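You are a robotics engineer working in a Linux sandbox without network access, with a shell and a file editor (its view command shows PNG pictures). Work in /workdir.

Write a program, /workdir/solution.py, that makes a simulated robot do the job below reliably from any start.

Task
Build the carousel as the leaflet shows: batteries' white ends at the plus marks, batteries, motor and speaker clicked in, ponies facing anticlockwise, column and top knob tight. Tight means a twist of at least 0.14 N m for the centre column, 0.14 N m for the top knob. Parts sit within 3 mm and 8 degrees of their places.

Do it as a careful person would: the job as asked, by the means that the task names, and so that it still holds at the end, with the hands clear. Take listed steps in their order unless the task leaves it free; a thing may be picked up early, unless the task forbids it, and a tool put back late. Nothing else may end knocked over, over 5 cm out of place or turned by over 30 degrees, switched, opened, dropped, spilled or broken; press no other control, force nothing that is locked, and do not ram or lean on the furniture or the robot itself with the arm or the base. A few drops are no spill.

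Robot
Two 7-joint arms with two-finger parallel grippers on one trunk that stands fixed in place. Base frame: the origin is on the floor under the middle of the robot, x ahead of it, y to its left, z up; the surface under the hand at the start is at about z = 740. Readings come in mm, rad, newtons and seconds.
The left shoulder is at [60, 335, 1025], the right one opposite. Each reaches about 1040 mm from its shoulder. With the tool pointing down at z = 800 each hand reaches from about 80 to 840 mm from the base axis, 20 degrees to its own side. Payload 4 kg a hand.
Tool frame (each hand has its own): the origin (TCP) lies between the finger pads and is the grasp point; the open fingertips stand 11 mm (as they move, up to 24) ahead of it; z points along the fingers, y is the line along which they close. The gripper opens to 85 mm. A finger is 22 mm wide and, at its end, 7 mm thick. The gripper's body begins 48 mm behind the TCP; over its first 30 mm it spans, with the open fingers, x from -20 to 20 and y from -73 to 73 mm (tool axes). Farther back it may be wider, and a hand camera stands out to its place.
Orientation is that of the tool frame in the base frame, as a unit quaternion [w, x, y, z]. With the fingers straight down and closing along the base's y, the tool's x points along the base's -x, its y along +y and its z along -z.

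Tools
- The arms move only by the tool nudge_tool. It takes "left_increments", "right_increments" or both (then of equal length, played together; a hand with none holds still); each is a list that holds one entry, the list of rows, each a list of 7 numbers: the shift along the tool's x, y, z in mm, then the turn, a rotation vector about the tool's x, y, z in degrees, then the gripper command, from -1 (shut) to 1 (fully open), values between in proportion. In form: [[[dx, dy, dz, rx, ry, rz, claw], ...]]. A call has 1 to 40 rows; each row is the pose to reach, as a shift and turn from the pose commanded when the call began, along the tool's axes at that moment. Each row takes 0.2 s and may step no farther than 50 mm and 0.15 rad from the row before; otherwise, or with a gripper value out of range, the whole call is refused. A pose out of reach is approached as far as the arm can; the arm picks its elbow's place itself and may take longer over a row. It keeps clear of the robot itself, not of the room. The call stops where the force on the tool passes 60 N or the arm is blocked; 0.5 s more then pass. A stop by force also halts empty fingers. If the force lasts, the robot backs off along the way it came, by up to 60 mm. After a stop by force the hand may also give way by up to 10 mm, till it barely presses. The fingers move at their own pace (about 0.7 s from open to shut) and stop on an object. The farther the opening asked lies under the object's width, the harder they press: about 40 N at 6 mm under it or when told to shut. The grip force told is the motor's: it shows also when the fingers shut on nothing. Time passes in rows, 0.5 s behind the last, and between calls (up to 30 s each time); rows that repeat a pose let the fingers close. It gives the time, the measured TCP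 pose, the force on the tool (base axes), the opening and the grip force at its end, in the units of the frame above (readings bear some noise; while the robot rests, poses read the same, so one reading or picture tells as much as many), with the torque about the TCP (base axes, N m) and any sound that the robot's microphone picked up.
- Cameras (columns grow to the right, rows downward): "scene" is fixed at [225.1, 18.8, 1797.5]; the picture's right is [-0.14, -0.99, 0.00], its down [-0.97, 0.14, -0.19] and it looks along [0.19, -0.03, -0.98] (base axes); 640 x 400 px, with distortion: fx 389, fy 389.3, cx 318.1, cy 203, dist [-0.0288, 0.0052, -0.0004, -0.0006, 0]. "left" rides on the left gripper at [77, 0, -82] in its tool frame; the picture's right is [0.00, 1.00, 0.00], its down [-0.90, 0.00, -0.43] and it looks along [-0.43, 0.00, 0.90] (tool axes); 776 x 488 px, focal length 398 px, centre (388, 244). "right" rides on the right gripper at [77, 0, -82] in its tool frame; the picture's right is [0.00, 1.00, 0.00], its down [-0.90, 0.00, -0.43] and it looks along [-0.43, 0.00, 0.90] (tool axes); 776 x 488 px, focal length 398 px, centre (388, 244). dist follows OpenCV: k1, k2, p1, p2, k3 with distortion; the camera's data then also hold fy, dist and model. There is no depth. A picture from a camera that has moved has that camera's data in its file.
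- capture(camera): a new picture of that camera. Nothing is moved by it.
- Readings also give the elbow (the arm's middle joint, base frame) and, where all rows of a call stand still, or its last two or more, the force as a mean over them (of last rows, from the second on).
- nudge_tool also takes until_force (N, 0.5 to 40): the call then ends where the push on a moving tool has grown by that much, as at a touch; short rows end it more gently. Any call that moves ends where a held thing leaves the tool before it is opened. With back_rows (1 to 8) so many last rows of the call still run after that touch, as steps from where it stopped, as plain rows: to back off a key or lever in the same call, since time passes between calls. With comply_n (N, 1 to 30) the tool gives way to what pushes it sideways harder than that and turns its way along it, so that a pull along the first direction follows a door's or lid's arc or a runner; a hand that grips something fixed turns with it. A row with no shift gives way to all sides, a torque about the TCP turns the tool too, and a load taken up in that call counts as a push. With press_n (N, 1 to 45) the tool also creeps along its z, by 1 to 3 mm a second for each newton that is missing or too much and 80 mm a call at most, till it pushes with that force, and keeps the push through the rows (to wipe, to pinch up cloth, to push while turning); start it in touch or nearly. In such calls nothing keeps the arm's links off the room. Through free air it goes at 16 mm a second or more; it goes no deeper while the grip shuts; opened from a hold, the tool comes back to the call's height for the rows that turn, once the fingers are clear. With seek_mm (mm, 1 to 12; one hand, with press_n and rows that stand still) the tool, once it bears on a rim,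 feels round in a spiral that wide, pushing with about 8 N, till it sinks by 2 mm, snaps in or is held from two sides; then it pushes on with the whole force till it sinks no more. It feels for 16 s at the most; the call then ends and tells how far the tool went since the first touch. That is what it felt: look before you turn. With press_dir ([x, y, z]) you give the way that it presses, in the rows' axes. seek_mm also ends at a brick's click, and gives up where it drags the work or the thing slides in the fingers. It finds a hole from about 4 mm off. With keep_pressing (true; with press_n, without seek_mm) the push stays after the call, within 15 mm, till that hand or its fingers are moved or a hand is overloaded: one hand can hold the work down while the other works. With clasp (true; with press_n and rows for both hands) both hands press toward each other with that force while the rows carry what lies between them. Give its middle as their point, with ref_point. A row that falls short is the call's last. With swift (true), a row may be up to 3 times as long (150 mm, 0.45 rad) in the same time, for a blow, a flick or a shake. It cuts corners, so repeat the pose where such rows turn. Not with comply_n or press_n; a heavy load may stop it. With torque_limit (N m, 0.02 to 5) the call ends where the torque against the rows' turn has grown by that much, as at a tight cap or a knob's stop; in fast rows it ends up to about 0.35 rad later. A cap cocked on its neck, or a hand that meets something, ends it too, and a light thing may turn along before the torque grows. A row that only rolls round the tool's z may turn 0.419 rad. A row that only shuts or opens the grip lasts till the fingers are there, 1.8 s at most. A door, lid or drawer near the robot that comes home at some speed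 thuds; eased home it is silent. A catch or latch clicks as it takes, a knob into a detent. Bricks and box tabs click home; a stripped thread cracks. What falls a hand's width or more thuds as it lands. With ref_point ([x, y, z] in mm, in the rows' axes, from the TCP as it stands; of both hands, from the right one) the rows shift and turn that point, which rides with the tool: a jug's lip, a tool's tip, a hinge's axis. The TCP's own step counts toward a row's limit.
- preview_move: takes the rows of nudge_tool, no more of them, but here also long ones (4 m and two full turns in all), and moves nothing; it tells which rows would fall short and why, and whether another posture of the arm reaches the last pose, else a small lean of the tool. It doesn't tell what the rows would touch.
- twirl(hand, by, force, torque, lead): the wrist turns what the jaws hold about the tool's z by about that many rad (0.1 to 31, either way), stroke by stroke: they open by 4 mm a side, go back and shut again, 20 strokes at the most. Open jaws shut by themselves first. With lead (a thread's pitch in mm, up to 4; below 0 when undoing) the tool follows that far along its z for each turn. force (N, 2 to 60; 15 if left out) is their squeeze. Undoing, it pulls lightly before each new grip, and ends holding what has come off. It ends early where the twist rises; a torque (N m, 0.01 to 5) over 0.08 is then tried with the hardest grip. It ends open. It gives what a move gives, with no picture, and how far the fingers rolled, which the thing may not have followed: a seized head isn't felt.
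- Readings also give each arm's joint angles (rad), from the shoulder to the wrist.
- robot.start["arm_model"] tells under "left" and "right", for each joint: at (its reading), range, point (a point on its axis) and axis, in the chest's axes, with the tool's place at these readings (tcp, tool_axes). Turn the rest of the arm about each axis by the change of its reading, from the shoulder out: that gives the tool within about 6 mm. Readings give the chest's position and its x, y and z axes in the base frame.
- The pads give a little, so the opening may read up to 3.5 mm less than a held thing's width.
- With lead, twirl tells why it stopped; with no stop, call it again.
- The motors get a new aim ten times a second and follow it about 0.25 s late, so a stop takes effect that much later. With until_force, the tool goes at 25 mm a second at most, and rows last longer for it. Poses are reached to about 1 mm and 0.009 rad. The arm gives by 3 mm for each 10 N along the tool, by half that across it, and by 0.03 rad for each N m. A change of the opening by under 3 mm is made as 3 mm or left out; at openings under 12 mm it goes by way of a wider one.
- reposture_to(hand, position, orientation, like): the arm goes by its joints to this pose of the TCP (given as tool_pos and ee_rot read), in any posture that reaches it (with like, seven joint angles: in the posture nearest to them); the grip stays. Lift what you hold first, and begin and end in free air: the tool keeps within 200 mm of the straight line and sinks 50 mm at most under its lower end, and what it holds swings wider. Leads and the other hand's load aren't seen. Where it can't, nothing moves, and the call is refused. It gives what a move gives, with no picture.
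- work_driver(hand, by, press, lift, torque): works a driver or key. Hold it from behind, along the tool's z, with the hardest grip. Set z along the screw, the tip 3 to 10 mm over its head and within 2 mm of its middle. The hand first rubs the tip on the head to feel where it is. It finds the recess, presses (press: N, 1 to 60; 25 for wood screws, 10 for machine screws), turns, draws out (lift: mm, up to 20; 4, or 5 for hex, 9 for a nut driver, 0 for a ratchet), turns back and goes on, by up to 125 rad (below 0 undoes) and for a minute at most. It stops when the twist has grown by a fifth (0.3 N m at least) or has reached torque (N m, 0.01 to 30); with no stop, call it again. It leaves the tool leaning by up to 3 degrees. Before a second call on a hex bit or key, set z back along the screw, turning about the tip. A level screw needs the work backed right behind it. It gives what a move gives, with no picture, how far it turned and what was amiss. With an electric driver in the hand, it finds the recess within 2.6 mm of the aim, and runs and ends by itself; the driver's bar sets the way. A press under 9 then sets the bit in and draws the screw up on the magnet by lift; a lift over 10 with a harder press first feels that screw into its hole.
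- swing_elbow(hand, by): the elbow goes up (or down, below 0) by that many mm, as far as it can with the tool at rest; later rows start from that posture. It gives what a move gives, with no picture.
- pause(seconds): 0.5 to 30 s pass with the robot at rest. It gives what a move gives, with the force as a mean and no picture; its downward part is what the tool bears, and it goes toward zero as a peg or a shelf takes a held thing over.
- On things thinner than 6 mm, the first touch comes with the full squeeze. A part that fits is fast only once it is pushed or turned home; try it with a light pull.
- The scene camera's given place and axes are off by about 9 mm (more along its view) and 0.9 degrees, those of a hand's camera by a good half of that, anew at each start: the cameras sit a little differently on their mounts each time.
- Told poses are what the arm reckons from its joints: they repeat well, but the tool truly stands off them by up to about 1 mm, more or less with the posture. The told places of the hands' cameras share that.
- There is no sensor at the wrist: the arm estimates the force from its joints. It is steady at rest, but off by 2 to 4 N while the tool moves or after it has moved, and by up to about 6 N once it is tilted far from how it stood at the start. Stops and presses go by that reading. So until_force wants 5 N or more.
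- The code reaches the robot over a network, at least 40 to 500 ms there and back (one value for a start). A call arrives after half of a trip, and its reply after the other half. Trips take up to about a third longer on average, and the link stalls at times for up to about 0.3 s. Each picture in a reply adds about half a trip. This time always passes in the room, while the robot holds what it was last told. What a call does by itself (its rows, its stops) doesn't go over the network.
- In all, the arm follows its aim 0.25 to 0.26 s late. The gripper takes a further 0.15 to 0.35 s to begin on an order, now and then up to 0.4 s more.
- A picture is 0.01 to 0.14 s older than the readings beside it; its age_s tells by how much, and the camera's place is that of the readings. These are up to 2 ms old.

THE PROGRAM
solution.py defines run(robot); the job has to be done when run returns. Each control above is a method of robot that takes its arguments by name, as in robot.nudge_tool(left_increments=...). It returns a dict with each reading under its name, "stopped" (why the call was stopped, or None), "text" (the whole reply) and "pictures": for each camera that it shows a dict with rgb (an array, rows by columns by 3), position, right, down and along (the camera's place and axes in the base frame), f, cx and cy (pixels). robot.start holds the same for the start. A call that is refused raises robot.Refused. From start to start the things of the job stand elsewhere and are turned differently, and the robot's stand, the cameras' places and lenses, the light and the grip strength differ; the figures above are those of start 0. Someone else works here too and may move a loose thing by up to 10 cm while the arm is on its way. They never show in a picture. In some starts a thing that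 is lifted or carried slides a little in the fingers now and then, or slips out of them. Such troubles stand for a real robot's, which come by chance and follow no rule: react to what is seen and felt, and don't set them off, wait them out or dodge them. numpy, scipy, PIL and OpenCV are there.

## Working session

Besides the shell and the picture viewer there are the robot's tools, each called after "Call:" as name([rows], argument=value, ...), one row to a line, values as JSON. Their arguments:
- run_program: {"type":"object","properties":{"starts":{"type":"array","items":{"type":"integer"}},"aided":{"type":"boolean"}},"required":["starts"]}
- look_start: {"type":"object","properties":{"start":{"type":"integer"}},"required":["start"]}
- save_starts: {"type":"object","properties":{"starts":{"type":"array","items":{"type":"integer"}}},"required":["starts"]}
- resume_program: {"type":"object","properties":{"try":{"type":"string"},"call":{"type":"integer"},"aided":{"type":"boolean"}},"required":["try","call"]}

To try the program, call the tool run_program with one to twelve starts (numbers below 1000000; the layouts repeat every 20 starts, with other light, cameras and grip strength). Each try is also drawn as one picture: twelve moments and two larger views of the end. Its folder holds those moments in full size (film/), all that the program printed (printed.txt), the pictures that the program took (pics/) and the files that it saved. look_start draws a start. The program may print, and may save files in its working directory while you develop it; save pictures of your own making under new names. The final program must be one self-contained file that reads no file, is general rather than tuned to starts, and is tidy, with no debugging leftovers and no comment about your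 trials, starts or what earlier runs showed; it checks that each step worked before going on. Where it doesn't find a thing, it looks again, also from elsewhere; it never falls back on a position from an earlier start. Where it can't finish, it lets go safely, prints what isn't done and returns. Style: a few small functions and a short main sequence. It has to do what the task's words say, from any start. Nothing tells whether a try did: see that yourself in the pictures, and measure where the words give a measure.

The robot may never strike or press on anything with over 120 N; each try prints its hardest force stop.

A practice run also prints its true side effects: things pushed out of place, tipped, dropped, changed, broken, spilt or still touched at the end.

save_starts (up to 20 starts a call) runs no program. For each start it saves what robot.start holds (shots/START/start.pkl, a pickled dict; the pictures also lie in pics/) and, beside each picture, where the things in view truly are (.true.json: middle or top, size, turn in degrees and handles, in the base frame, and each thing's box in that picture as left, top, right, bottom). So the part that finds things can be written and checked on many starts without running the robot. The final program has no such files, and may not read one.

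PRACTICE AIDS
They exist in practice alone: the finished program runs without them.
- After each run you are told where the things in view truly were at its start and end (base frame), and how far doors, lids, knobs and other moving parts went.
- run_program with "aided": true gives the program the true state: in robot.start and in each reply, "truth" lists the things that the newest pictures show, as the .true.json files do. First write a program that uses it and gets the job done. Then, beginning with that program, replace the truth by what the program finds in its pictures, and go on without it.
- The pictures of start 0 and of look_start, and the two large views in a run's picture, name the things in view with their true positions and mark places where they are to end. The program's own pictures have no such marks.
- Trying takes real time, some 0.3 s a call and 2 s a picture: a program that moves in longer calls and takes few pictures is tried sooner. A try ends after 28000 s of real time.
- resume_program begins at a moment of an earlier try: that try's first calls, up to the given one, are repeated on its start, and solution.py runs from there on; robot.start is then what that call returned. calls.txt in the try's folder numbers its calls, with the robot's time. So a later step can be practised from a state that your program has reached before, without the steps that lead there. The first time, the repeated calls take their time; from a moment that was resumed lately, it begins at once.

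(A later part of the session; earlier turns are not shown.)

```bash
cd /workdir/dev && ls && wc -l src/* && cat src/f_job.py
```

```text
build.sh
colstat.py
data.py
drops.py
ed.py
final.sh
g1.pkl
geo.py
geo2.py
kn.py
ks.sh
lg.py
lib0.py
lint.py
mfit.py
mk_tt.py
mkr.py
mkx.py
mont.py
nt
off.py
pfit.py
pm.py
refit.py
replay.py
rl.py
rw.py
sift_cal.py
slides.py
slips.py
src
src_015
src_020
src_025
src_027
src_030
src_031
src_032
src_038
src_048
src_050
t213.py
t213b.py
t_bat.py
t_cal.py
t_cal2.py
t_core.py
t_det.py
t_fake.py
t_fall.py
t_hold.py
t_leaf.py
t_mom.py
t_pre.py
t_round.py
t_shots.py
t_spin.py
t_tt.py
t_tt2.py
t_way.py
tc.py
tests
tv.py
vn.py
   90 src/a_geom.py
  361 src/b_models.py
  266 src/c_vision.py
  140 src/d_arm.py
  359 src/e_bench.py
  514 src/f_job.py
   43 src/z_shim.py
 1773 total
# ---------------------------------------------------------------- choosing a grip

LEANS = (0, 4, -4, 8, -8, 14, -14, 20, -20)
CRAMPED = 100.0
IMPOSSIBLE = 1000.0


@dataclass
class Plan:
    """A move of a thing: the tool's pose in the thing's frame, the width gripped (none in a push) and its last pose."""
    cost: float
    thing: Thing = None
    arm: Arm = None
    grip: np.ndarray = None
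    width: float = 0.0
    target: np.ndarray = None
    final: bool = False


def cheapest(plans):
    return min(plans, key=lambda plan: plan.cost, default=Plan(np.inf))


def dearer(plan, by):
    return replace(plan, cost=plan.cost + by)


def opening_for(thing, width):
    """A part that has been handled is measured from all sides, and may lie in a tight spot."""
    return width + (7 if thing.handled else 14)


def grip_at(kind, turn, lean, along=0.0, aside=0.0, lower=0.0):
    """The tool's pose in a part's frame, told against the place where the fingertips usually go."""
    tips = pose(*kind.tips) @ pose(along, 0, 9 * abs(np.sin(np.radians(lean))) - lower, turn)
    return tips @ pose(aside, pitch=180 + lean) @ pose(z=-TIP)


def upright_grips(thing, step):
    """Ways to grip a thing for a step, or just to shift it: the tool's pose in its frame, the width and a cost."""
    kind = thing.kind
    leans = [0] if step and step.fastening == "screw" else LEANS
    for lean, aside in product(leans, (0, 6, -6) if thing.handled and not step else [0]):
        for turn, skew in product(kind.grips, range(-kind.leeway, kind.leeway + 1, 15)):
            yield grip_at(kind, turn + skew, lean, 0, aside), kind.width, (skew / 17) ** 2 + abs(aside)
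        for (along, turn, width), flip in product(() if step else kind.spare_grips, (0, 180)):
            yield grip_at(kind, turn + flip, lean, along, aside), width, 3 + abs(aside) / 3


def fallen_grips(thing):
    """The same for a fallen thing: a squat one round its middle, a long one aslant, a pony also by its foot."""
    kind = thing.kind
    if kind.squat:
        for turn, lean in product(range(0, 360, 90), LEANS):
            axes = pose(yaw=yaw_of(thing.pose @ pose(yaw=thing.upper_side + 90)) + turn)
            low, high = np.percentile(apply(inv(axes), thing.corners), (0, 100), axis=0)
            tool = axes @ pose(*(low + high) / 2, pitch=180 + lean) @ pose(z=3 - TIP)
            yield inv(thing.pose) @ tool, high[1] - low[1], 0
        return
    for side, lean, lower in product((1, -1), range(20, 91, 5), range(0, kind.shank + 1, 15)):
        raised = 11 * np.cos(np.radians(lean)) - min(kind.width / 2 + 1.5, 9.3)
        turn = thing.upper_side + 90 - 90 * side
        yield grip_at(kind, turn, side * lean, 0, side * raised, lower), kind.width, lower / 8
        if kind is PONY and lean == 90:
            yield grip_at(kind, turn, side * lean, 0, side * raised, 63), 8.5, 8


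def failure_cost(thing, grip):
    """A cost for each time that about this pose of the tool has failed on the thing."""
    changes = [pose(z=-TIP) @ inv(grip) @ failed @ pose(z=TIP) for failed in thing.failed]
    return 9 * sum(abs(change[1, 1]) > 0.85 and norm(change[:3, 3]) < 8 for change in changes)


def pose_cost(arm, T, rise, points, tight, roomy):
    """How awkward it is for the arm to come straight down to this pose."""
    stretch, lean = arm.stretch(pose(z=rise) @ T), tilt_of(T @ DOWN)
    bearing, roll = heading(T[:3, 3] - arm.shoulder), abs(arm.split(T)[5])
    if not 300 < stretch < REACH or roll > MAX_ROLL - 3 or lean > 58 or -arm.sign * T[1, 3] > MAX_ACROSS:
        return IMPOSSIBLE
    touching, near = ((gaps(apply(T, points)) < 0).sum() for gaps in (tight, roomy))
    return (max(0, stretch - 680) / 20 + (roll / 100) ** 4 + max(0, -arm.sign * bearing - 45) / 8 + lean / 4
            + CRAMPED * (touching > 0) + 3 * min(30, touching) + 0.2 * near)


def plan_move(bench, thing, target, step=None):
    """The best way for one arm to take the thing to the target, or to a pose that looks the same."""
    def putting_cost(arm, T, width):
        key = arm, width, tuple(T.round(3).flat)
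        if key not in known:
            known[key] = pose_cost(arm, T, step.entry if step else 15, hand_points(width + 4.5), *reliefs)
        return known[key]

    reliefs, known, picks = (bench.relief(0.5, thing), bench.relief(10, thing)), {}, []
    grips = fallen_grips(thing) if thing.fallen else upright_grips(thing, step)
    for arm, (grip, width, cost) in product(bench.arms, grips):
        cost += pose_cost(arm, thing.pose @ grip, 25, hand_points(opening_for(thing, width)), *reliefs)
        picks.append(Plan(cost + failure_cost(thing, grip), thing, arm, grip, width, final=bool(step)))
    ends = [target @ pose(yaw=spin) for spin in range(0, 360 if tilt_of(target) < 3 else 1, thing.kind.period or 15)]
    best = Plan(np.inf)
    for plan, end in product(sorted(picks, key=lambda plan: plan.cost), ends):
        if plan.cost < min(best.cost, IMPOSSIBLE):
            cost = putting_cost(plan.arm, end @ plan.grip, plan.width)
            best = cheapest([best, dearer(replace(plan, target=end), cost)])
    return best


def free_places(bench, thing, near, radius):
    """A few places, well apart, where the bare mat has room for the thing."""
    places, gaps = lattice(range(340, 661, 20), range(-400, 401, 20), TABLE), bench.relief(8, thing)
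    disc = np.vstack([ring(r, 0, 16) for r in np.linspace(5, radius + 15, 5)])
    bare = [np.prod(spot_match([view], TABLE_TOP, disc, places), axis=0) for view in bench.views.values()]
    chosen = []
    for place in sorted(places[np.max(bare, axis=0) > 0.85], key=lambda place: apart(place, near)):
        if gaps(apply(place, disc[:, :3])).min() > -1 and all(apart(place, other) > 50 for other in chosen):
            chosen.append(place)
    return chosen[:8]


def plan_relays(bench, thing, step, seat):
    """Moves that stand the thing on the mat, where it can be gripped anew for the step."""
    start = thing.pose
    for place in free_places(bench, thing, pose(480), thing.kind.radius):
        for turn in range(0, thing.kind.period or 1, 60):
            first = plan_move(bench, thing, place @ pose(yaw=yaw_of(start) + turn))
            if first.cost < IMPOSSIBLE:
                thing.pose = first.target
                second, thing.pose = plan_move(bench, thing, seat, step), start
                yield dearer(first, second.cost + 10)


def plan_layings(bench, thing):
    """Moves that lay a fallen thing crosswise in the open: a pony on its side, a squat part upright if it can be."""
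    kind, tilt = thing.kind, tilt_of(thing.pose)
    places = free_places(bench, thing, pose(520), max(kind.radius, kind.height / 2 - 10))
    pitches = [(max(0, tilt - 70), 0), (tilt, 28)] if kind.squat else [(80 if thing.on_nose else 90, 0)]
    for (pitch, cost), roll in product(pitches, (40, -40) if thing.on_nose else [0]):
        lying = pose(pitch=pitch) @ pose(z=-kind.height / 2, yaw=180 - thing.upper_side + roll)
        height = max(16 * kind.squat, -apply(lying, np.vstack(kind.solids))[:, 2].min())
        for place, turn in product(places, (90, -90)):
            yield dearer(plan_move(bench, thing, place @ pose(z=height, yaw=turn) @ lying), cost)


def plan_pushes(bench, thing):
    """Moves that push a thing out of a tight spot with the shut fingertips."""
    def overlap(gaps, move):
        return (gaps(foot + move) < 0).mean()

    tight, roomy, wide = (bench.relief(margin, thing) for margin in (0.5, 10, 25))
    foot = np.insert(thing.corners[:, :2], 2, max(TABLE, thing.corners[:, 2].min()) + 2.5, axis=1)
    for bearing, length in product(range(0, 360, 15), (25, 70)):
        way = pose(*(foot.min(0) + foot.max(0)) / 2, bearing)
        moves, behind = np.linspace(0, length, 6)[:, None] * way[:3, 0], apply(inv(way), foot)[:, 0].min() - 14
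        cost = 40 * sum(overlap(tight, move) for move in moves[1:]) + 30 * overlap(wide, moves[-1]) - length / 10
        for arm, turn, lean in product(bench.arms, range(0, 360, 90), (0, 20, -20)):
            tool = way @ pose(behind, 0, abs(lean) / 5, turn, 180 + lean) @ pose(z=-TIP)
            strain = max(pose_cost(arm, pose(*move) @ tool, 25, hand_points(0), tight, roomy) for move in moves)
            strain += 4 * failure_cost(thing, inv(thing.pose) @ tool)
            yield Plan(cost + strain, thing, arm, inv(thing.pose) @ tool, target=pose(*moves[-1]) @ thing.pose)


def plan_fitting(bench, thing, step):
    """The best first move toward the step's seat: straight there, by way of the mat, or out of a tight spot."""
    seat = bench.built(step.anchor).pose @ step.seat
    hides_seat = thing.kind.radius > 40 and apart(thing.pose, seat) < 100
    plan = Plan(np.inf) if thing.fallen or hides_seat else plan_move(bench, thing, seat, step)
    if plan.cost > 22 and not thing.on_nose:
        plan = cheapest([plan, *plan_relays(bench, thing, step, seat)])
    if plan.cost > 55 and thing.fallen:
        plan = cheapest([plan, dearer(cheapest(plan_layings(bench, thing)), 55)])
    bother = 95 + 20 * thing.pushes - 40 * len(thing.failed)
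    if plan.cost > bother and thing.handled:
        plan = cheapest([plan, dearer(cheapest(plan_pushes(bench, thing)), max(0, bother))])
    return plan


def plan_step(bench, step):
    """The best first move for the handiest part that the step can use. One that has been handled is seen to first."""
    things = bench.loose(step.kind)
    plans = [plan for thing in things if (plan := plan_fitting(bench, thing, step)).cost < IMPOSSIBLE]
    if not plans:
        for thing in things:
            thing.misses += 2
        raise Trouble(f"no {step.kind.name} was found within reach")
    return min(plans, key=lambda plan: (plan.thing.misses, not plan.thing.handled, plan.cost))


# ---------------------------------------------------------------- handling

PITCH = 1.0
TIGHT = 0.14
NUDGES = [(0, 0), (-0.7, 0), (0.7, 0), (-1.6, 0), (1.6, 0), (0, 0), (0, 0.8), (0, -0.8), (0, 1.6), (0, -1.6),
          (-2.6, 0), (2.6, 0)]


def shut_on(arm, kind, width):
    arm.set_fingers(0)
    if abs(arm.width - width) > 3:
        raise Trouble(f"the fingers missed the {kind.name}")


def approach(bench, plan, opening):
    """Brings the fingers gently down beside the thing. Beside a fallen one they go as deep as they can."""
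    arm, thing = plan.arm, plan.thing
    goal = thing.pose @ plan.grip
    points = apply(goal, hand_points(opening))
    height = max(thing.corners[:, 2].max() - points[:, 2].min(), -bench.relief(2, thing)(points).min())
    thing.handled = True
    thing.failed.append(plan.grip)
    arm.set_fingers(opening)
    travel(bench, arm, arm.within_reach(pose(z=height + 8) @ goal))
    if arm.slide(pose(z=-2.5 * thing.fallen) @ goal, 5, settle=1, until_force=10) and arm.tool[2, 3] > goal[2, 3] + 3:
        raise Trouble(f"the fingers met something beside the {thing.kind.name}")


def push(bench, plan):
    plan.thing.pushes += 1
    approach(bench, plan, 0)
    plan.arm.slide(plan.target @ plan.grip, 5, until_force=8)
    plan.thing.pose, plan.thing.failed = plan.arm.tool @ inv(plan.grip), []


def pick(bench, plan, lift=True):
    arm, thing = plan.arm, plan.thing
    approach(bench, plan, max(13, opening_for(thing, plan.width)))
    shut_on(arm, thing.kind, plan.width)
    arm.load, arm.hold, arm.span, arm.clicked, thing.failed = thing, inv(plan.grip), plan.width, False, []
    note('gripped', thing.kind.name, arm.width, arm.reading('grasp_force'))
    if lift:
        arm.rise(22, 8)


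def release(arm):
    """Lets go and draws the fingers up clear of the thing."""
    kind = arm.unload().kind
    arm.set_fingers(max(arm.width + 4.5, 13))
    arm.rise(kind.height - kind.tips[2] + 8)


def check_hold(arm, view):
    """Measures how the part sits in the fingers: as it was gripped, or slid if that fits the picture better."""
    kind, held, pads = arm.load.kind, view.tool @ arm.hold, view.tool @ pose(z=TIP - 5)
    T, share = refine([view], kind, held, (3, 0.5, 0.15, 0.5, 1, 3), 8, pads)
    for reach, sunk in product((8, 14, 24), range(0, kind.shank // 2 + 1, 7)):
        slid, better = refine([view], kind, held @ pose(z=-sunk), (3, 0.7, 2, 1.5, 5, 6), reach, pads)
        if better > share + 0.05:
            T, share = slid, better
    note('hold', kind.name, to_step(inv(pads) @ T @ inv(held) @ pads), share, view=view, kind=kind, T=T)
    if share > 0.35:
        arm.hold = inv(view.tool) @ T
    view.hide(kind.solids, view.tool @ arm.hold)


def put_down(bench, arm, place):
    thing = arm.load
    travel(bench, arm, arm.within_reach(pose(z=20) @ place @ inv(arm.hold)))
    check_hold(arm, arm.look())
    arm.slide(arm.within_reach(pose(z=8) @ place @ inv(arm.hold)), settle=2)
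    arm.sink(pose(z=-15) @ arm.aim, 6)
    release(arm)
    thing.pose = place


def relocate(bench, plan):
    """Moves a thing to another place on the table."""
    if plan.width:
        pick(bench, plan)
        put_down(bench, plan.arm, plan.target)
    else:
        push(bench, plan)


def line_up(bench, arm, step, seat):
    """Holds the part just above its seat, by a picture of both. Returns the tool's pose with the part seated."""
    anchor = bench.built(step.anchor)
    for height in (12, 20, 12):
        travel(bench, arm, arm.within_reach(pose(z=step.entry + height) @ anchor.pose @ seat @ inv(arm.hold)))
        view = arm.look()
        check_hold(arm, view)
        if step.kind.radius > 40 or sight(bench, view, anchor) < 10:
            return nearest_turn(step.kind, anchor.pose @ seat, arm.aim @ arm.hold) @ inv(arm.hold)
    anchor.misses += 1
    raise Trouble(f"the {step.anchor.name} is not where it was")


def insert(bench, arm, step, seat):
    """Lowers the part into its seat, trying a little to each side if it catches."""
    for nudge in NUDGES:
        goal = line_up(bench, arm, step, seat) @ pose(*nudge)
        arm.slide(pose(z=step.entry) @ goal, settle=2)
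        arm.sink(pose(z=-9) @ goal, 6 if step.fastening else 10)
        note('insert', step.kind.name, nudge, arm.tool[:3, 3] - goal[:3, 3], arm.clicked, 'z', (arm.tool @ arm.hold)[2, 3] - TABLE)
        if -5 < arm.tool[2, 3] - goal[2, 3] < step.slack or arm.clicked:
            return
    raise Trouble(f"the {step.kind.name} did not go in")


def click_in(arm):
    """Presses the part home: in the grip, rubbing it to and fro if it catches, and then with the closed fingertips."""
    kind, start = arm.load.kind, arm.aim
    for shift in (0, 2, -2):
        if not arm.clicked and kind is not MOTOR:
            arm.sink(pose(z=-18) @ start @ pose(shift), 24, 1.5)
    release(arm)
    for force in (25, 32, 39):
        if not arm.clicked:
            above = arm.aim
            arm.set_fingers(0)
            arm.sink(pose(z=-10 - 0.65 * force) @ above, force, 1.5)
            arm.slide(above)
    if not arm.clicked:
        raise Trouble(f"the {kind.name} did not click in")


def press_and_turn(arm, axis, sweep, limit=0.7, press=5):
    """Turns clockwise about the upright axis, pressing so that the base stays put. Tells whether the limit came."""
    start = pose(z=arm.tool[2, 3] - arm.aim[2, 3] - press) @ arm.aim
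    turns = np.r_[0, np.linspace(0, sweep, int(sweep / 8.3) + 2)]
    return arm.follow([axis @ pose(z=-PITCH * a / 360, yaw=-a) @ inv(axis) @ start for a in turns], torque_limit=limit)


def proven_twist(twists):
    """The mean twist of the last strokes, if it shows that the part is tight. Fewer readings need a wider margin."""
    for number, margin in ((2, 1.5), (4, 1.15), (7, 1.0)):
        if (mean := sum(twists[-number:]) / number) > margin * TIGHT:
            return mean
    return 0.0


def grip_anew(arm, kind, axis, height):
    """Centres the open fingers on the axis, winds the wrist back if need be and shuts them."""
    roll = arm.split(arm.aim)[5]
    for goal in [roll] if roll > -60 else [roll, MAX_ROLL - 5]:
        arm.slide(arm.join(np.r_[axis[:2, 3], height, 0, 0, goal]))
    shut_on(arm, kind, kind.width)


def screw_down(bench, arm, anchor):
    """Turns the part stroke by stroke till it is tight. The twist is the torque that goes when the fingers open.

    The base may creep, so it is looked at after each stroke. The fingers slip on the short knob unless their tips
    are braced on the canopy's hub; the weaker the grip, the harder they have to bear on it.
    """
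    axis, height, twists, braced = level(arm.aim @ arm.hold), arm.tool[2, 3], [0.0], False
    kind, thing, seat = arm.load.kind, arm.unload(), inv(anchor.pose) @ axis
    for _ in range(40):
        roll, stiff = arm.split(arm.aim)[5], braced or max(twists[-2:]) > 0.5 * TIGHT
        if braced:
            press_and_turn(arm, axis, 35, press=max(8, 30 - arm.reading("grasp_force") / 2))
        elif stiff or press_and_turn(arm, axis, max(1, roll + MAX_ROLL - 20), 0.22):
            press_and_turn(arm, axis, 45 if stiff and twists[-1] < 1.5 * TIGHT else 15)
        height -= PITCH * (roll - arm.split(arm.aim)[5]) / 360 * (not stiff)
        loaded = arm.reading("moment")[2]
        arm.set_fingers(kind.width + 8)
        twists.append(loaded - arm.reading("moment")[2])
        note('stroke', roll, arm.split(arm.tool)[[2, 5]], height, braced, 'twist', twists[-1])
        if twist := proven_twist(twists):
            print(f"The {kind.name} is tight, at a twist of {twist:.2f} N m.")
            arm.rise(height - arm.aim[2, 3] + kind.height - kind.tips[2] + 10, 20)
            return
        sight(bench, arm.look().behind([thing]), anchor)
        if apart(axis, anchor.pose @ seat) > 3:
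            axis = anchor.pose @ seat
        braced = kind is KNOB and sum(twists[-4:]) / 4 > 0.6 * TIGHT
        grip_anew(arm, kind, axis, anchor.corners[:, 2].max() + TIP + 3 if braced else height)
    raise Trouble(f"the {kind.name} did not get tight")


def fasten(bench, arm, step):
    """Clicks or screws the part in, and lets it go. A part that may be on its thread is not picked up again."""
    if step.fastening == "click":
        click_in(arm)
    elif step.fastening == "screw":
        try:
            screw_down(bench, arm, bench.built(step.anchor))
        except Trouble as trouble:
            raise Failure(trouble) from trouble
    else:
        release(arm)


def is_seated(bench, arm, step, seat, thing):
    """Tells whether a picture shows the part in its seat."""
    anchor = bench.built(step.anchor)
    for sidestep in SIDESTEPS:
        thing.pose = anchor.pose @ seat
        view = view_of(bench, arm, thing, arm.aim, sidestep)
        if thing.kind.radius < 40:
            sight(bench, view.behind([thing]), anchor)
        T, share = refine([view], thing.kind, anchor.pose @ seat, (20, 20, 0, 0, 0, 3))
        miss = to_step(inv(anchor.pose @ seat) @ T)
        note('confirm', miss, share, view=view, kind=thing.kind, T=T)
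        if share > 0.4 and norm(miss[:2]) < 3 + thing.kind.radius // 40 * 3 and abs(miss[5]) < 8:
            return True
    return False


# ---------------------------------------------------------------- the job

TRIES = 9


def bring_near(bench):
    """Shifts the base a little if no arm could well stand upright over the finished carousel."""
    def stretch(T):
        return min(arm.stretch(T @ pose(z=215) @ DOWN) for arm in bench.arms)

    base = bench.built(BASE)
    gaps = bench.relief(6, base)
    places = [pose(*shift) @ bench.home for r in (0, 20, 30, 40) for shift in ring(r, 0)[:, :2]]
    places = [T for T in places if gaps(apply(T, ring(BASE.radius, 0, 90)[:, :3])).min() > -1]
    place = min(places + [base.pose], key=stretch)
    if stretch(base.pose) > max(REACH - 15, stretch(place) + 5):
        plan = plan_move(bench, base, place)
        note('near', stretch(base.pose), stretch(place), plan.cost)
        if plan.cost < 30:
            inspect(bench, plan.arm, base, base.pose @ plan.grip)
            relocate(bench, plan)


def prepare(bench, step):
    """Gets a part to where it can go straight to its seat. Returns the plan for that, and the seat on the anchor."""
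    anchor = bench.built(step.anchor)
    for _ in range(8):
        find_again(bench, step.kind, anchor)
        plan = plan_step(bench, step)
        note('plan', step.kind.name, plan.arm.side, plan.cost, plan.final, plan.width, plan.arm.split(plan.thing.pose @ plan.grip).round(), plan.arm.split(plan.target @ plan.grip).round())
        seat = inv(anchor.pose) @ plan.target
        if plan.final and (step.kind.radius > 40 or step is STEPS[0]):
            if not inspect(bench, plan.arm, anchor, plan.target @ plan.grip):
                continue
        if not inspect(bench, plan.arm, plan.thing, plan.thing.pose @ plan.grip):
            continue
        if plan.final:
            return plan, seat
        relocate(bench, plan)
    raise Trouble(f"the {step.kind.name} could not be gripped as it is needed")


def fit_part(bench, step):
    """Takes a loose part to its seat, fastens it there and checks it."""
    if step.kind in (BATTERY, GEAR):
        bring_near(bench)
    plan, seat = prepare(bench, step)
    away = norm((inv(bench.built(step.anchor).pose @ seat) @ plan.thing.pose)[:3, 3])
    on_thread = step.fastening == "screw" and away < step.slack
    pick(bench, plan, lift=not on_thread)
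    if not on_thread:
        insert(bench, plan.arm, step, seat)
    fasten(bench, plan.arm, step)
    if not is_seated(bench, plan.arm, step, seat, plan.thing):
        if not step.fastening:
            raise Trouble(f"the {step.kind.name} is not in its place")
        print(f"The {step.kind.name} was felt to be fast, but no picture confirms its place.")
    bench.build(plan.thing, bench.built(step.anchor).pose @ seat)


def get_ready(bench):
    """Calibrates both cameras on the large parts, and then finds everything."""
    bench.views.clear()
    survey(bench, [BASE, TURNTABLE, CANOPY, COLUMN, LEAFLET])
    for arm in reversed(bench.arms):
        calibrate(bench, arm)
    bench.things.clear()
    survey(bench, PARTS + FIXTURES)
    bench.home = bench.built(BASE).pose


def set_aside(bench, arm):
    """Sets the held thing down on a free place of the mat or, if the way there is blocked, leaves it where it is."""
    thing = arm.load
    reliefs = bench.relief(0.5, thing), bench.relief(10, thing)
    places = [thing.pose] if thing.pose[2, 3] < TABLE + 2 and tilt_of(thing.pose) < 3 else []
    for place in free_places(bench, thing, arm.aim, thing.kind.radius):
        places += [place @ pose(yaw=turn) for turn in range(0, 360, 45)]
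    costs = [pose_cost(arm, T @ inv(arm.hold), 20, hand_points(arm.width + 14), *reliefs) for T in places]
    try:
        put_down(bench, arm, places[np.argmin(np.maximum(costs, 15))] if places else level(thing.pose))
    finally:
        if arm.load:
            arm.unload()


def let_go(bench):
    for arm in bench.arms:
        if arm.load:
            set_aside(bench, arm)
        elif arm.opening == 0:
            arm.set_fingers(arm.width + 13)


def persist(bench, action, *arguments):
    """Runs the action; after any trouble it lets go and begins anew."""
    for _ in range(TRIES):
        try:
            let_go(bench)
            return action(bench, *arguments)
        except Trouble as trouble:
            print(f"Trouble: {trouble}.")
    raise Failure(f"{TRIES} tries did not work")


def run(robot):
    bench, to_do = Bench(robot), list(STEPS)
    try:
        persist(bench, get_ready)
        while to_do:
            persist(bench, fit_part, to_do[0])
            to_do.pop(0)
        print("The carousel is built.")
    except Failure as failure:
        print(f"Giving up, as {failure}. Not done: {', '.join(step.kind.name for step in to_do)}.")
    for arm in bench.arms:
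        with suppress(Failure):
            persist(bench, park, arm)
```

```bash
cd /workdir/dev && cat src/e_bench.py; cat t_fake.py; cat mkr.py
```

```text
# ---------------------------------------------------------------- the bench

MAP_CORNER, MAP_CELL, MAP_SHAPE = np.array([0.0, -1000.0]), 2.0, (1000, 700)
SURVEY = [(400, 400, 0), (560, 420, 25), (640, 170, 25), (480, 140, 20), (400, 130, 0)]
WIDER_SURVEY = [(380, 560, 0), (520, 600, 20), (720, 400, 25), (560, 280, 10), (560, 0, 10), (330, 270, 0)]


@dataclass(eq=False)
class Thing:
    """A thing on the table, how often it has been missed and pushed, and the grips that have failed on it."""
    kind: Kind
    pose: np.ndarray
    built: bool = False
    handled: bool = False
    misses: int = 0
    pushes: int = 0
    failed: list = field(default_factory=list)

    @property
    def fallen(self):
        return bool(self.kind.core) and tilt_of(self.pose) > 25

    @property
    def upper_side(self):
        """The heading, in its own frame, of the side that is on top when it has fallen. The motor only rolls."""
        return heading(self.pose[2, :2] * (self.kind is not MOTOR, 1))

    @property
    def on_nose(self):
        """A pony that has not fallen on its side. Stood up from there, it would topple again."""
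        return self.kind is PONY and self.fallen and abs(self.pose[2, 0]) > abs(self.pose[2, 1])

    @property
    def corners(self):
        return apply(self.pose, np.vstack(self.kind.solids))


class Bench:
    """The two arms and what is known to be on the table."""

    def __init__(self, robot):
        self.arms = [Arm(robot, "left"), Arm(robot, "right")]
        self.things, self.views, self.home = [], {}, None

    def loose(self, kind):
        return [thing for thing in self.things if thing.kind is kind and not thing.built]

    def built(self, kind):
        for thing in self.things:
            if thing.kind is kind and thing.built:
                return thing
        raise Trouble(f"the {kind.name} was not found")

    def lacking(self, kind):
        return kind.count > sum(thing.kind is kind and (thing.built or not thing.misses) for thing in self.things)

    def rivals(self, thing):
        return [other for other in self.things
                if other.kind is thing.kind and other is not thing and (other.built or not other.misses)]

    def free_seats(self, thing):
        seats = [self.built(step.anchor).pose @ step.seat for step in STEPS if step.kind is thing.kind]
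        return [seat for seat in seats if all(apart(seat, rival.pose) > 12 for rival in self.rivals(thing))]

    def above(self, thing):
        """The parts that are built on top of this one."""
        return [other for other in self.things if thing.built and other.built and other.pose[2, 3] > thing.pose[2, 3]]

    def update(self, thing, T):
        """Notes a measured pose and tells how far it is from the one before. What is already built moves as one."""
        before, T = thing.pose, nearest_turn(thing.kind, T, thing.pose)
        for other in self.things:
            if other is thing or (other.built and thing.built):
                other.pose, other.misses = T @ inv(before) @ other.pose, 0
        return norm(to_step(inv(before) @ T))

    def build(self, thing, T):
        """Notes a part as built. With the last of a kind, what was mistaken for that kind is forgotten."""
        thing.pose, thing.built = T, True
        if sum(other.kind is thing.kind and other.built for other in self.things) == thing.kind.count:
            self.things = [other for other in self.things if other not in self.loose(thing.kind)]

    def relief(self, margin, without=None):
        """A function that tells how high points are above the things below them, each grown by the margin."""
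        heights = np.full(MAP_SHAPE, TABLE, np.float32)
        solids = [apply(thing.pose, s) for thing in self.things if thing is not without for s in thing.kind.solids]
        for solid in sorted(solids, key=lambda s: s[:, 2].max()):
            grown = (solid[:, None, :2] + ring(margin, 0, 8)[:, :2]).reshape(-1, 2)
            hull = cv2.convexHull(((grown - MAP_CORNER) / MAP_CELL).round().astype(np.int32))
            cv2.fillConvexPoly(heights, hull, float(solid[:, 2].max()))

        def gaps(points):
            cells = np.clip(((points[:, :2] - MAP_CORNER) / MAP_CELL).round(), 0, np.flip(MAP_SHAPE) - 1).astype(int)
            return points[:, 2] - heights[cells[:, 1], cells[:, 0]]

        return gaps

    def on_leaflet(self, T, half_width=215):
        """Tells whether a pose lies on or behind the leaflet, whose pictures look like parts."""
        places = [(inv(leaflet.pose) @ T)[:2, 3] for leaflet in self.loose(LEAFLET)]
        return any(x > -3 and abs(y) < half_width for x, y in places)

    def ground(self, T):
        """The height of the table, or of the plate that lies on it, at this place."""
        for plate in self.loose(CELL_REST) + self.loose(PONY_STAND):
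            corner = plate.kind.solids[0].max(axis=0)
            if (abs((inv(plate.pose) @ T)[:2, 3]) < corner[:2]).all():
                return TABLE + corner[2]
        return TABLE


def nearest_turn(kind, T, like):
    """Of the poses that look the same as T, the one that is turned most like another."""
    turn = yaw_of(inv(T) @ like)
    return T @ pose(yaw=kind.period * round(turn / kind.period) if kind.period else turn)


# ---------------------------------------------------------------- getting about

def detour(bench, arm, goal, stride):
    """A way to the goal that is bent to lead the held part over the bare table rather than over other things."""
    def cost(places):
        if places[:, 0].min() < min(350, *straight[:, 0] - 1) or (places[:, 1] * arm.sign).min() < -MAX_ACROSS:
            return np.inf
        beyond = np.maximum(0, norm(places - arm.shoulder[:2], axis=1) - REACH + 30)
        heights = -gaps(np.insert(places, 2, TABLE, axis=1))
        return norm(np.gradient(places, axis=0), axis=1) @ (12 + beyond + heights + 40 * (heights > 0))

    gaps, t = bench.relief(arm.load.kind.radius + 14, arm.load), np.linspace(0, 1, 40)[:, None]
    straight = np.linspace(arm.aim[:2, 3], goal[:2, 3], len(t))
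    pulls = np.vstack([ring(r, 0, n) for r, n in ((0, 1), (90, 8), (190, 10), (310, 12))])[:, :2]
    places = min((straight + 3 * t * (1 - t) * (u + t * (v - u)) for u, v in product(pulls, pulls)), key=cost)
    gone = np.cumsum(np.r_[0, norm(np.diff(places, axis=0), axis=1)])
    way = [arm.aim] + arm.path(arm.aim, goal, stride * (apart(arm.aim, goal) + 1) / (gone[-1] + 1))
    xs, ys = (np.interp(np.linspace(0, gone[-1], len(way)), gone, along) for along in places.T)
    return [arm.join(np.r_[x, y, arm.split(T)[2:]]) for x, y, T in zip(xs, ys, way)]


def lifted(bench, arm, way, opening):
    """The way, raised over everything on the table. A part is lifted late and lowered early, so that it stays low."""
    points = np.vstack([hand_points(arm.width), hand_points(opening)])
    if arm.load:
        points = np.vstack([points, apply(arm.hold, np.vstack(arm.load.kind.solids))])
    gaps = bench.relief(14, arm.load)
    needs = [max(T[2, 3] + 15 - gaps(apply(T, points)).min() for T in [a] + arm.path(a, b, 10))
             for a, b in pairwise(way)]
    needs = np.maximum(needs, min(way[0][2, 3], way[-1][2, 3]))
    for k, T in enumerate(way):
        height = min(max(needs[:k + 1]), max(needs[max(0, k - 1):])) if arm.load else max(*needs, T[2, 3])
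        yield arm.within_reach(pose(z=height - T[2, 3]) @ T)


def cross(bench, arm, goal, opening=None):
    """Takes the hand up, across and down to the goal."""
    stride = 20 if arm.load else 40
    way = detour(bench, arm, goal, stride - 2) if arm.load else [arm.aim] + arm.path(arm.aim, goal, stride - 2)
    way = list(lifted(bench, arm, way, opening or arm.width))
    if way[0][2, 3] > arm.aim[2, 3] + 0.5:
        arm.slide(way[0], 0.75 * stride)
    arm.opening = opening or arm.opening
    across = [T for a, b in pairwise([arm.aim] + way[1:]) for T in arm.path(a, b, stride)]
    arm.follow(across + [way[-1]] + arm.path(way[-1], goal, 0.75 * stride) + [goal])


def park(bench, arm):
    rest = arm.join(np.array([370, 560 * arm.sign, TABLE + 290, 0, 0, 0]))
    if norm(arm.aim - rest) > 20:
        cross(bench, arm, rest)
    if arm.winding > 30:
        arm.unwind()


def travel(bench, arm, goal, opening=None):
    """Takes the hand to the goal, with the other arm out of the way. A wound-up arm is unwound first."""
    for other in bench.arms:
        if other is not arm or arm.winding > 110:
            park(bench, other)
    cross(bench, arm, goal, opening)


def view_from(bench, arm, tool, pivot=0.0):
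    """A picture from this pose of the tool, which is raised over what is there and leaned into reach."""
    tool = pose(z=max(0, 20 - bench.relief(10)(apply(tool, hand_points(80))).min())) @ tool
    travel(bench, arm, arm.within_reach(tool, pivot), 80)
    return arm.look()


def views_around(bench, arm, place, heights, offset):
    """Pictures of a place from four sides."""
    return [view_from(bench, arm, arm.join(np.r_[place[:2, 3], TABLE + height, 0, 0, roll]) @ pose(offset), height)
            for roll, height in zip((-135, -45, 45, 135), heights * 2)]


# ---------------------------------------------------------------- finding things

def search(bench, kind, z, least):
    """Hits for a kind in the survey's pictures, each with a score from all pictures that show its place."""
    views = bench.views.values()
    for view in views:
        for score, T in detect(view, kind, view.camera[:2, 3], 420, z):
            if score > 0.9 * least:
                others = [likeness(v, kind, T) for v in views if v.clear[v.cells(v.project(T[:3, 3]))]]
                yield (0.6 * score + 0.4 * np.mean(others + [score])) * on_table(view, kind, T), T


def take_stock(bench, kinds, least):
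    """Looks in the survey's pictures for the things of these kinds whose places are not known."""
    def worth(kind, score, T):
        near = {thing.kind for thing in bench.things if apart(T, thing.pose) < max(kind.radius, thing.kind.radius)}
        score -= max([0] + [apart(T, thing.pose) - 450 for thing in bench.things if thing.kind is BASE]) / 600
        if kind in near or bench.on_leaflet(T):
            return 0
        return score / 2 if kind in PARTS and (near & set(PARTS) or bench.on_leaflet(T, np.inf)) else score

    for kind in filter(bench.lacking, kinds):
        hits = list(search(bench, kind, TABLE + 5 * (kind is PONY), least))
        while hits and bench.lacking(kind):
            score, T = hits.pop(np.argmax([worth(kind, *hit) for hit in hits]))
            if worth(kind, score, T) > least:
                note('found', kind.name, worth(kind, score, T), T[:2, 3])
                bench.things.append(Thing(kind, T, built=kind is BASE))


def survey(bench, kinds):
    """Looks the table over for these kinds. If one is lacking, it looks from more places and takes fainter hits."""
    for stations in (SURVEY, WIDER_SURVEY):
        for arm in [arm for arm in bench.arms if (arm, stations[-1]) not in bench.views]:
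            for x, y, lean in stations:
                tool = arm.join(np.array([x, y * arm.sign, TABLE + 285, 0, 0, 0])) @ pose(pitch=lean)
                bench.views[arm, (x, y, lean)] = view_from(bench, arm, tool)
            arm.mat = mat_colour([bench.views[arm, station] for station in SURVEY])
        take_stock(bench, kinds, 0.5)
        note('missing', [k.name for k in kinds if bench.lacking(k)])
        if not any(map(bench.lacking, kinds)):
            return
    take_stock(bench, [kind for kind in kinds if kind in PARTS], 0.22)


def calibrate(bench, arm):
    """Works out how the hand's camera truly sits, from pictures of one large part from four sides."""
    large = [bench.built(BASE), *bench.loose(TURNTABLE), *bench.loose(CANOPY)]
    target = min(large, key=lambda thing: (thing.misses, norm(thing.pose[:3, 3] - arm.shoulder)))
    target.misses += 1
    views = views_around(bench, arm, target.pose, (160, 190), -20)
    hits = [detect(view, target.kind, target.pose[:2, 3], 60) for view in views]
    if not all(hits):
        raise Trouble(f"the {target.kind.name} is not where it was")
    seen = [hit[0][1] for hit in hits]
    start = pose(*np.mean(seen, axis=0)[:3, 3], yaw_of(seen[-1]))
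    shift = np.mean([(start - T)[:3, 3] @ view.told[:3, :3] for T, view in zip(seen, views)], axis=0)
    before = arm.mount

    def model(numbers):
        arm.mount = pose(*shift) @ before @ from_step(numbers[:6])
        target.pose = start @ pose(*numbers[6:8], yaw=numbers[8])
        return [(view, moved(target.kind.edges, target.pose)) for view in views]

    _, share = solve(model, (5, 5, 5, 1, 1, 1, 20, 20, 20), 24)
    note('calib', arm.side, target.kind.name, to_step(arm.mount), share)
    if share < 0.75:
        arm.mount = before
        raise Trouble("the camera could not be calibrated")
    target.misses = 0


def guesses(bench, view, thing):
    """Rough poses for a thing, from its known place outward."""
    if thing.built:
        yield thing.pose
    z = thing.pose[2, 3] if thing.built else bench.ground(thing.pose)
    for span in (12, 130):
        for score, T in detect(view, thing.kind, thing.pose[:2, 3], span, z):
            taken = any(apart(T, rival.pose) < 12 for rival in bench.rivals(thing))
            if score > 0.25 and not taken and not bench.on_leaflet(T):
                yield T


def sight(bench, view, thing):
    """Measures an upright thing in a close picture. Tells how far it is from where it was thought to be."""
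    kind, view = thing.kind, view.behind(bench.above(thing) + [other for other in bench.rivals(thing) if other.built])
    for guess in guesses(bench, view, thing):
        starts = [guess @ pose(yaw=spin) for spin in SPINS.get(kind, [0])]
        T, share = max((refine([view], kind, start) for start in starts), key=lambda fit: fit[1])
        note('sight', kind.name, likeness(view, kind, T), share, to_step(inv(thing.pose) @ nearest_turn(kind, T, thing.pose)), view=view, kind=kind, T=T)
        if share > 0.45 and (kind.radius > 40 or share + likeness(view, kind, T) > 0.9):
            return bench.update(thing, T)
    return np.inf


def sight_all_round(bench, views, thing):
    """Measures a loose part, however it lies, in pictures from four sides. Tells how far it has moved."""
    def worth(fit):
        T, share = fit
        colour = max(rate(views, spots, T[None])[1][0] for spots in (kind.spots, kind.core or kind.spots))
        in_sight = spot_match(views, "mat", kind.edges, T[None])[1][0]
        return 0 if bench.on_leaflet(T @ pose(z=kind.height / 2)) else share * min(1, 2.5 * in_sight) + colour / 2

    kind, rivals = thing.kind, bench.rivals(thing)
    views = [view.behind(rivals) for view in views]
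    rough = [thing.pose] + bench.free_seats(thing)
    rough.extend(T for view in views for T in islice(guesses(bench, view, thing), 1))
    for topples in {False, bool(kind.core)}:
        rough.extend(detect_fallen(views, kind, topples, thing.pose[:2, 3], 150, [rival.pose for rival in rivals]))
    for _ in range(2):
        starts = varied(np.array(rough), LOOKALIKES.get(kind, [np.eye(4)]))
        fit = max((refine(views, kind, T, (5, 5, 3, 4, 4, 10), reach) for T in starts for reach in (8, 14)), key=worth)
        rough = [fit[0]]
    T = dot_side(views, fit[0]) if kind is MOTOR else fit[0]
    [note('round', kind.name, fit[1], worth(fit), T[:3, 3], tilt_of(T), view=v, kind=kind, T=T) for v in views]
    return bench.update(thing, T if tilt_of(T) > 3 else level(T)) if worth(fit) > 0.6 else np.inf


SIDESTEPS = [(0, 0, 0), (45, 25, -10), (-35, -30, -25), (0, 0, -10)]


def view_of(bench, arm, thing, tool, sidestep):
    """A picture of a thing from above, with the hand turned as in this pose."""
    height = max(85, 1.8 * thing.kind.radius, thing.kind.height + 55)
    over = pose(*apply(thing.pose, (0, 0, height)) - tool[:3, 3]) @ tool
    return view_from(bench, arm, over @ pose(*sidestep), height / 2)


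def look_all_round(bench, arm, thing):
    middle, heights = thing.pose @ pose(z=thing.kind.height / 2), (150, 210 if thing.misses else 150)
    return sight_all_round(bench, views_around(bench, arm, middle, heights, 10), thing)


def inspect(bench, arm, thing, tool):
    """Measures where a thing is, if need be from several places. Tells whether that is about where it was."""
    as_it_was = thing.built or not thing.handled and not thing.misses and tilt_of(thing.pose) < 3
    change = np.inf
    for sidestep in SIDESTEPS * int(as_it_was):
        if change == np.inf:
            change = sight(bench, view_of(bench, arm, thing, tool, sidestep), thing)
    if change == np.inf and not thing.built:
        change = look_all_round(bench, arm, thing)
    if change == np.inf:
        thing.misses += 1
        raise Trouble(f"the {thing.kind.name} is not where it was")
    return change < 15


def find_again(bench, kind, anchor):
    """Looks for parts of this kind that were let go of, and over the whole table if they or the anchor are lost."""
    for thing in bench.loose(kind):
        if thing.handled and thing.misses < 2:
            arm = min(bench.arms, key=lambda arm: norm(thing.pose[:3, 3] - arm.shoulder))
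            if look_all_round(bench, arm, thing) == np.inf:
                thing.misses += 1
            if apart(thing.pose, anchor.pose) < 150:
                sight(bench, view_of(bench, arm, anchor, arm.aim, SIDESTEPS[0]).behind([thing]), anchor)
    if anchor.misses or all(thing.misses > 1 for thing in bench.loose(kind)):
        bench.views.clear()
        survey(bench, [kind])
    if anchor.misses:
        hits = search(bench, anchor.kind, anchor.pose[2, 3], 0.4)
        bench.update(anchor, max(hits, key=lambda hit: hit[0], default=(0, anchor.pose))[1])


# kinematic stand-in for the robot: checks planning and motion code on the true layouts
from rl import *
import json, sys, types, time
os.makedirs('/tmp/fake',exist_ok=True); os.chdir('/tmp/fake')
exec(open('/workdir/solution.py').read())
NAMES={'carousel base':(BASE,90),'crown gear':(GEAR,0),'turntable':(TURNTABLE,0),'pony':(PONY,0),'striped canopy':(CANOPY,30),'collar':(COLLAR,0),'battery':(BATTERY,90),'carousel motor':(MOTOR,-90),'speaker':(SPEAKER,0),'centre column':(COLUMN,0),'top knob':(KNOB,0)}
def layout(s):
    out=[]
    for f in glob.glob(f'/workdir/shots/{s}/pics/*.true.json'):
        for t in json.load(open(f))['things']:
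            if t['name'] in NAMES:
                k,o=NAMES[t['name']]; T=pose(*t['centre'][:2],t['foot_top_z'][0],t['yaw']+o)@pose(-6.45*(k is MOTOR))
                if not any(x.kind is k and apart(x.pose,T)<3 for x in out): out.append(Thing(k,T,k is BASE))
    return out
if __name__=='__main__':
  for s in range(20):
    r=types.SimpleNamespace(start=pickle.load(open(f'/workdir/shots/{s}/start.pkl','rb'))); b=Bench(r); b.things=layout(s); line_=[]
    for st in STEPS:
        seat=b.built(st.anchor).pose@st.seat
        op=[(plan_move(b,t,seat,st.entry,st.kind.period,[0] if st.fastening=='screw' else LEANS),t) for t in b.loose(st.kind)]
        if not op: line_.append('-'); continue
        p,t=min(op,key=lambda o:o[0].cost)
        if p.arm is None: line_.append('none'); continue
        line_.append(f"{st.kind.name.split()[-1][:3]}:{p.arm.side[0] if p.arm else '?'}{p.cost:.0f}"+(f"/{180-tilt_of(p.grip):.0f}" if tilt_of(p.grip)<179 else '')); t.pose=p.target; t.built=True
    print(s,[int(norm((a.shoulder-b.built(BASE).pose[:3,3])[:2])) for a in b.arms],[int(a.split(a.aim)[5]) for a in b.arms],[int(-a.sign*np.degrees(a.reading('joint angles')[6])) for a in b.arms],*line_)
# mkr.py run call step [nsteps]: build that resumes a step after a drop, with the bench set up from the logged truth
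from vn import *
import subprocess
run,c,si=sys.argv[1],int(sys.argv[2]),int(sys.argv[3]); L=rlog(run); s=L[0][2]
subprocess.run(['sh','/workdir/dev/build.sh'])
mounts={L[n[1]][1]['camera']:n[2].tolist() for n in notes(run)}
for side,st in re.findall(r'calib (\w+) \w+ \[(.*?)\]',open(f'/workdir/runs/{run}/notes.txt').read()): mounts.setdefault(side,from_step(np.array(st.split(),float)).tolist())
def last(name):
    for k in range(c+8,0,-1):
        ts=[t for t in L[k][2].get('truth',[]) if NAMES.get(t['name'],[0])[0]==name] if isinstance(L[k][2],dict) else []
        if ts: return max(ts,key=lambda t:t['tilt'])
anch={n:tpose(last(n))[1].tolist() for n in ('base','turntable','canopy')}
me=last(STEPS[si].kind.name)['centre']
am={k:{'point':np.array(v['point']).tolist()} for k,v in s['arm_model'].items() if k in('left','right')}
open('/workdir/solution.py','a').write(f'''
EXTRA={{'arm_model':{am!r},'chest position':{list(map(float,s['chest position']))!r}}}
def _run(robot):
    robot.start.update(EXTRA); bench=Bench(robot); A={anch!r}
    for a in bench.arms: a.mount=np.array({mounts!r}[a.side]); a.opening=max(13,a.width)
    bench.things=[Thing(BASE,np.array(A['base']),True)]; bench.home=bench.things[0].pose
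    for st in STEPS[:{si}]:
        T=bench.built(st.anchor).pose@st.seat
        if st.kind is TURNTABLE: T=nearest_turn(TURNTABLE,pose(*T[:3,3],yaw_of(np.array(A['turntable']))),T)
        bench.things.append(Thing(st.kind,T,True))
    kind=STEPS[{si}].kind
    bench.things.append(Thing(kind,pose(*{me!r})@pose(z=-kind.height/2),handled=True))
    survey(bench,PARTS+FIXTURES)
    try:
        for st in STEPS[{si}:{si}+{int((sys.argv[4:] or [1])[0])}]: persist(bench,fit_part,st)
        print('step done')
    except Failure as f: print('FAILED',f)
''')
```

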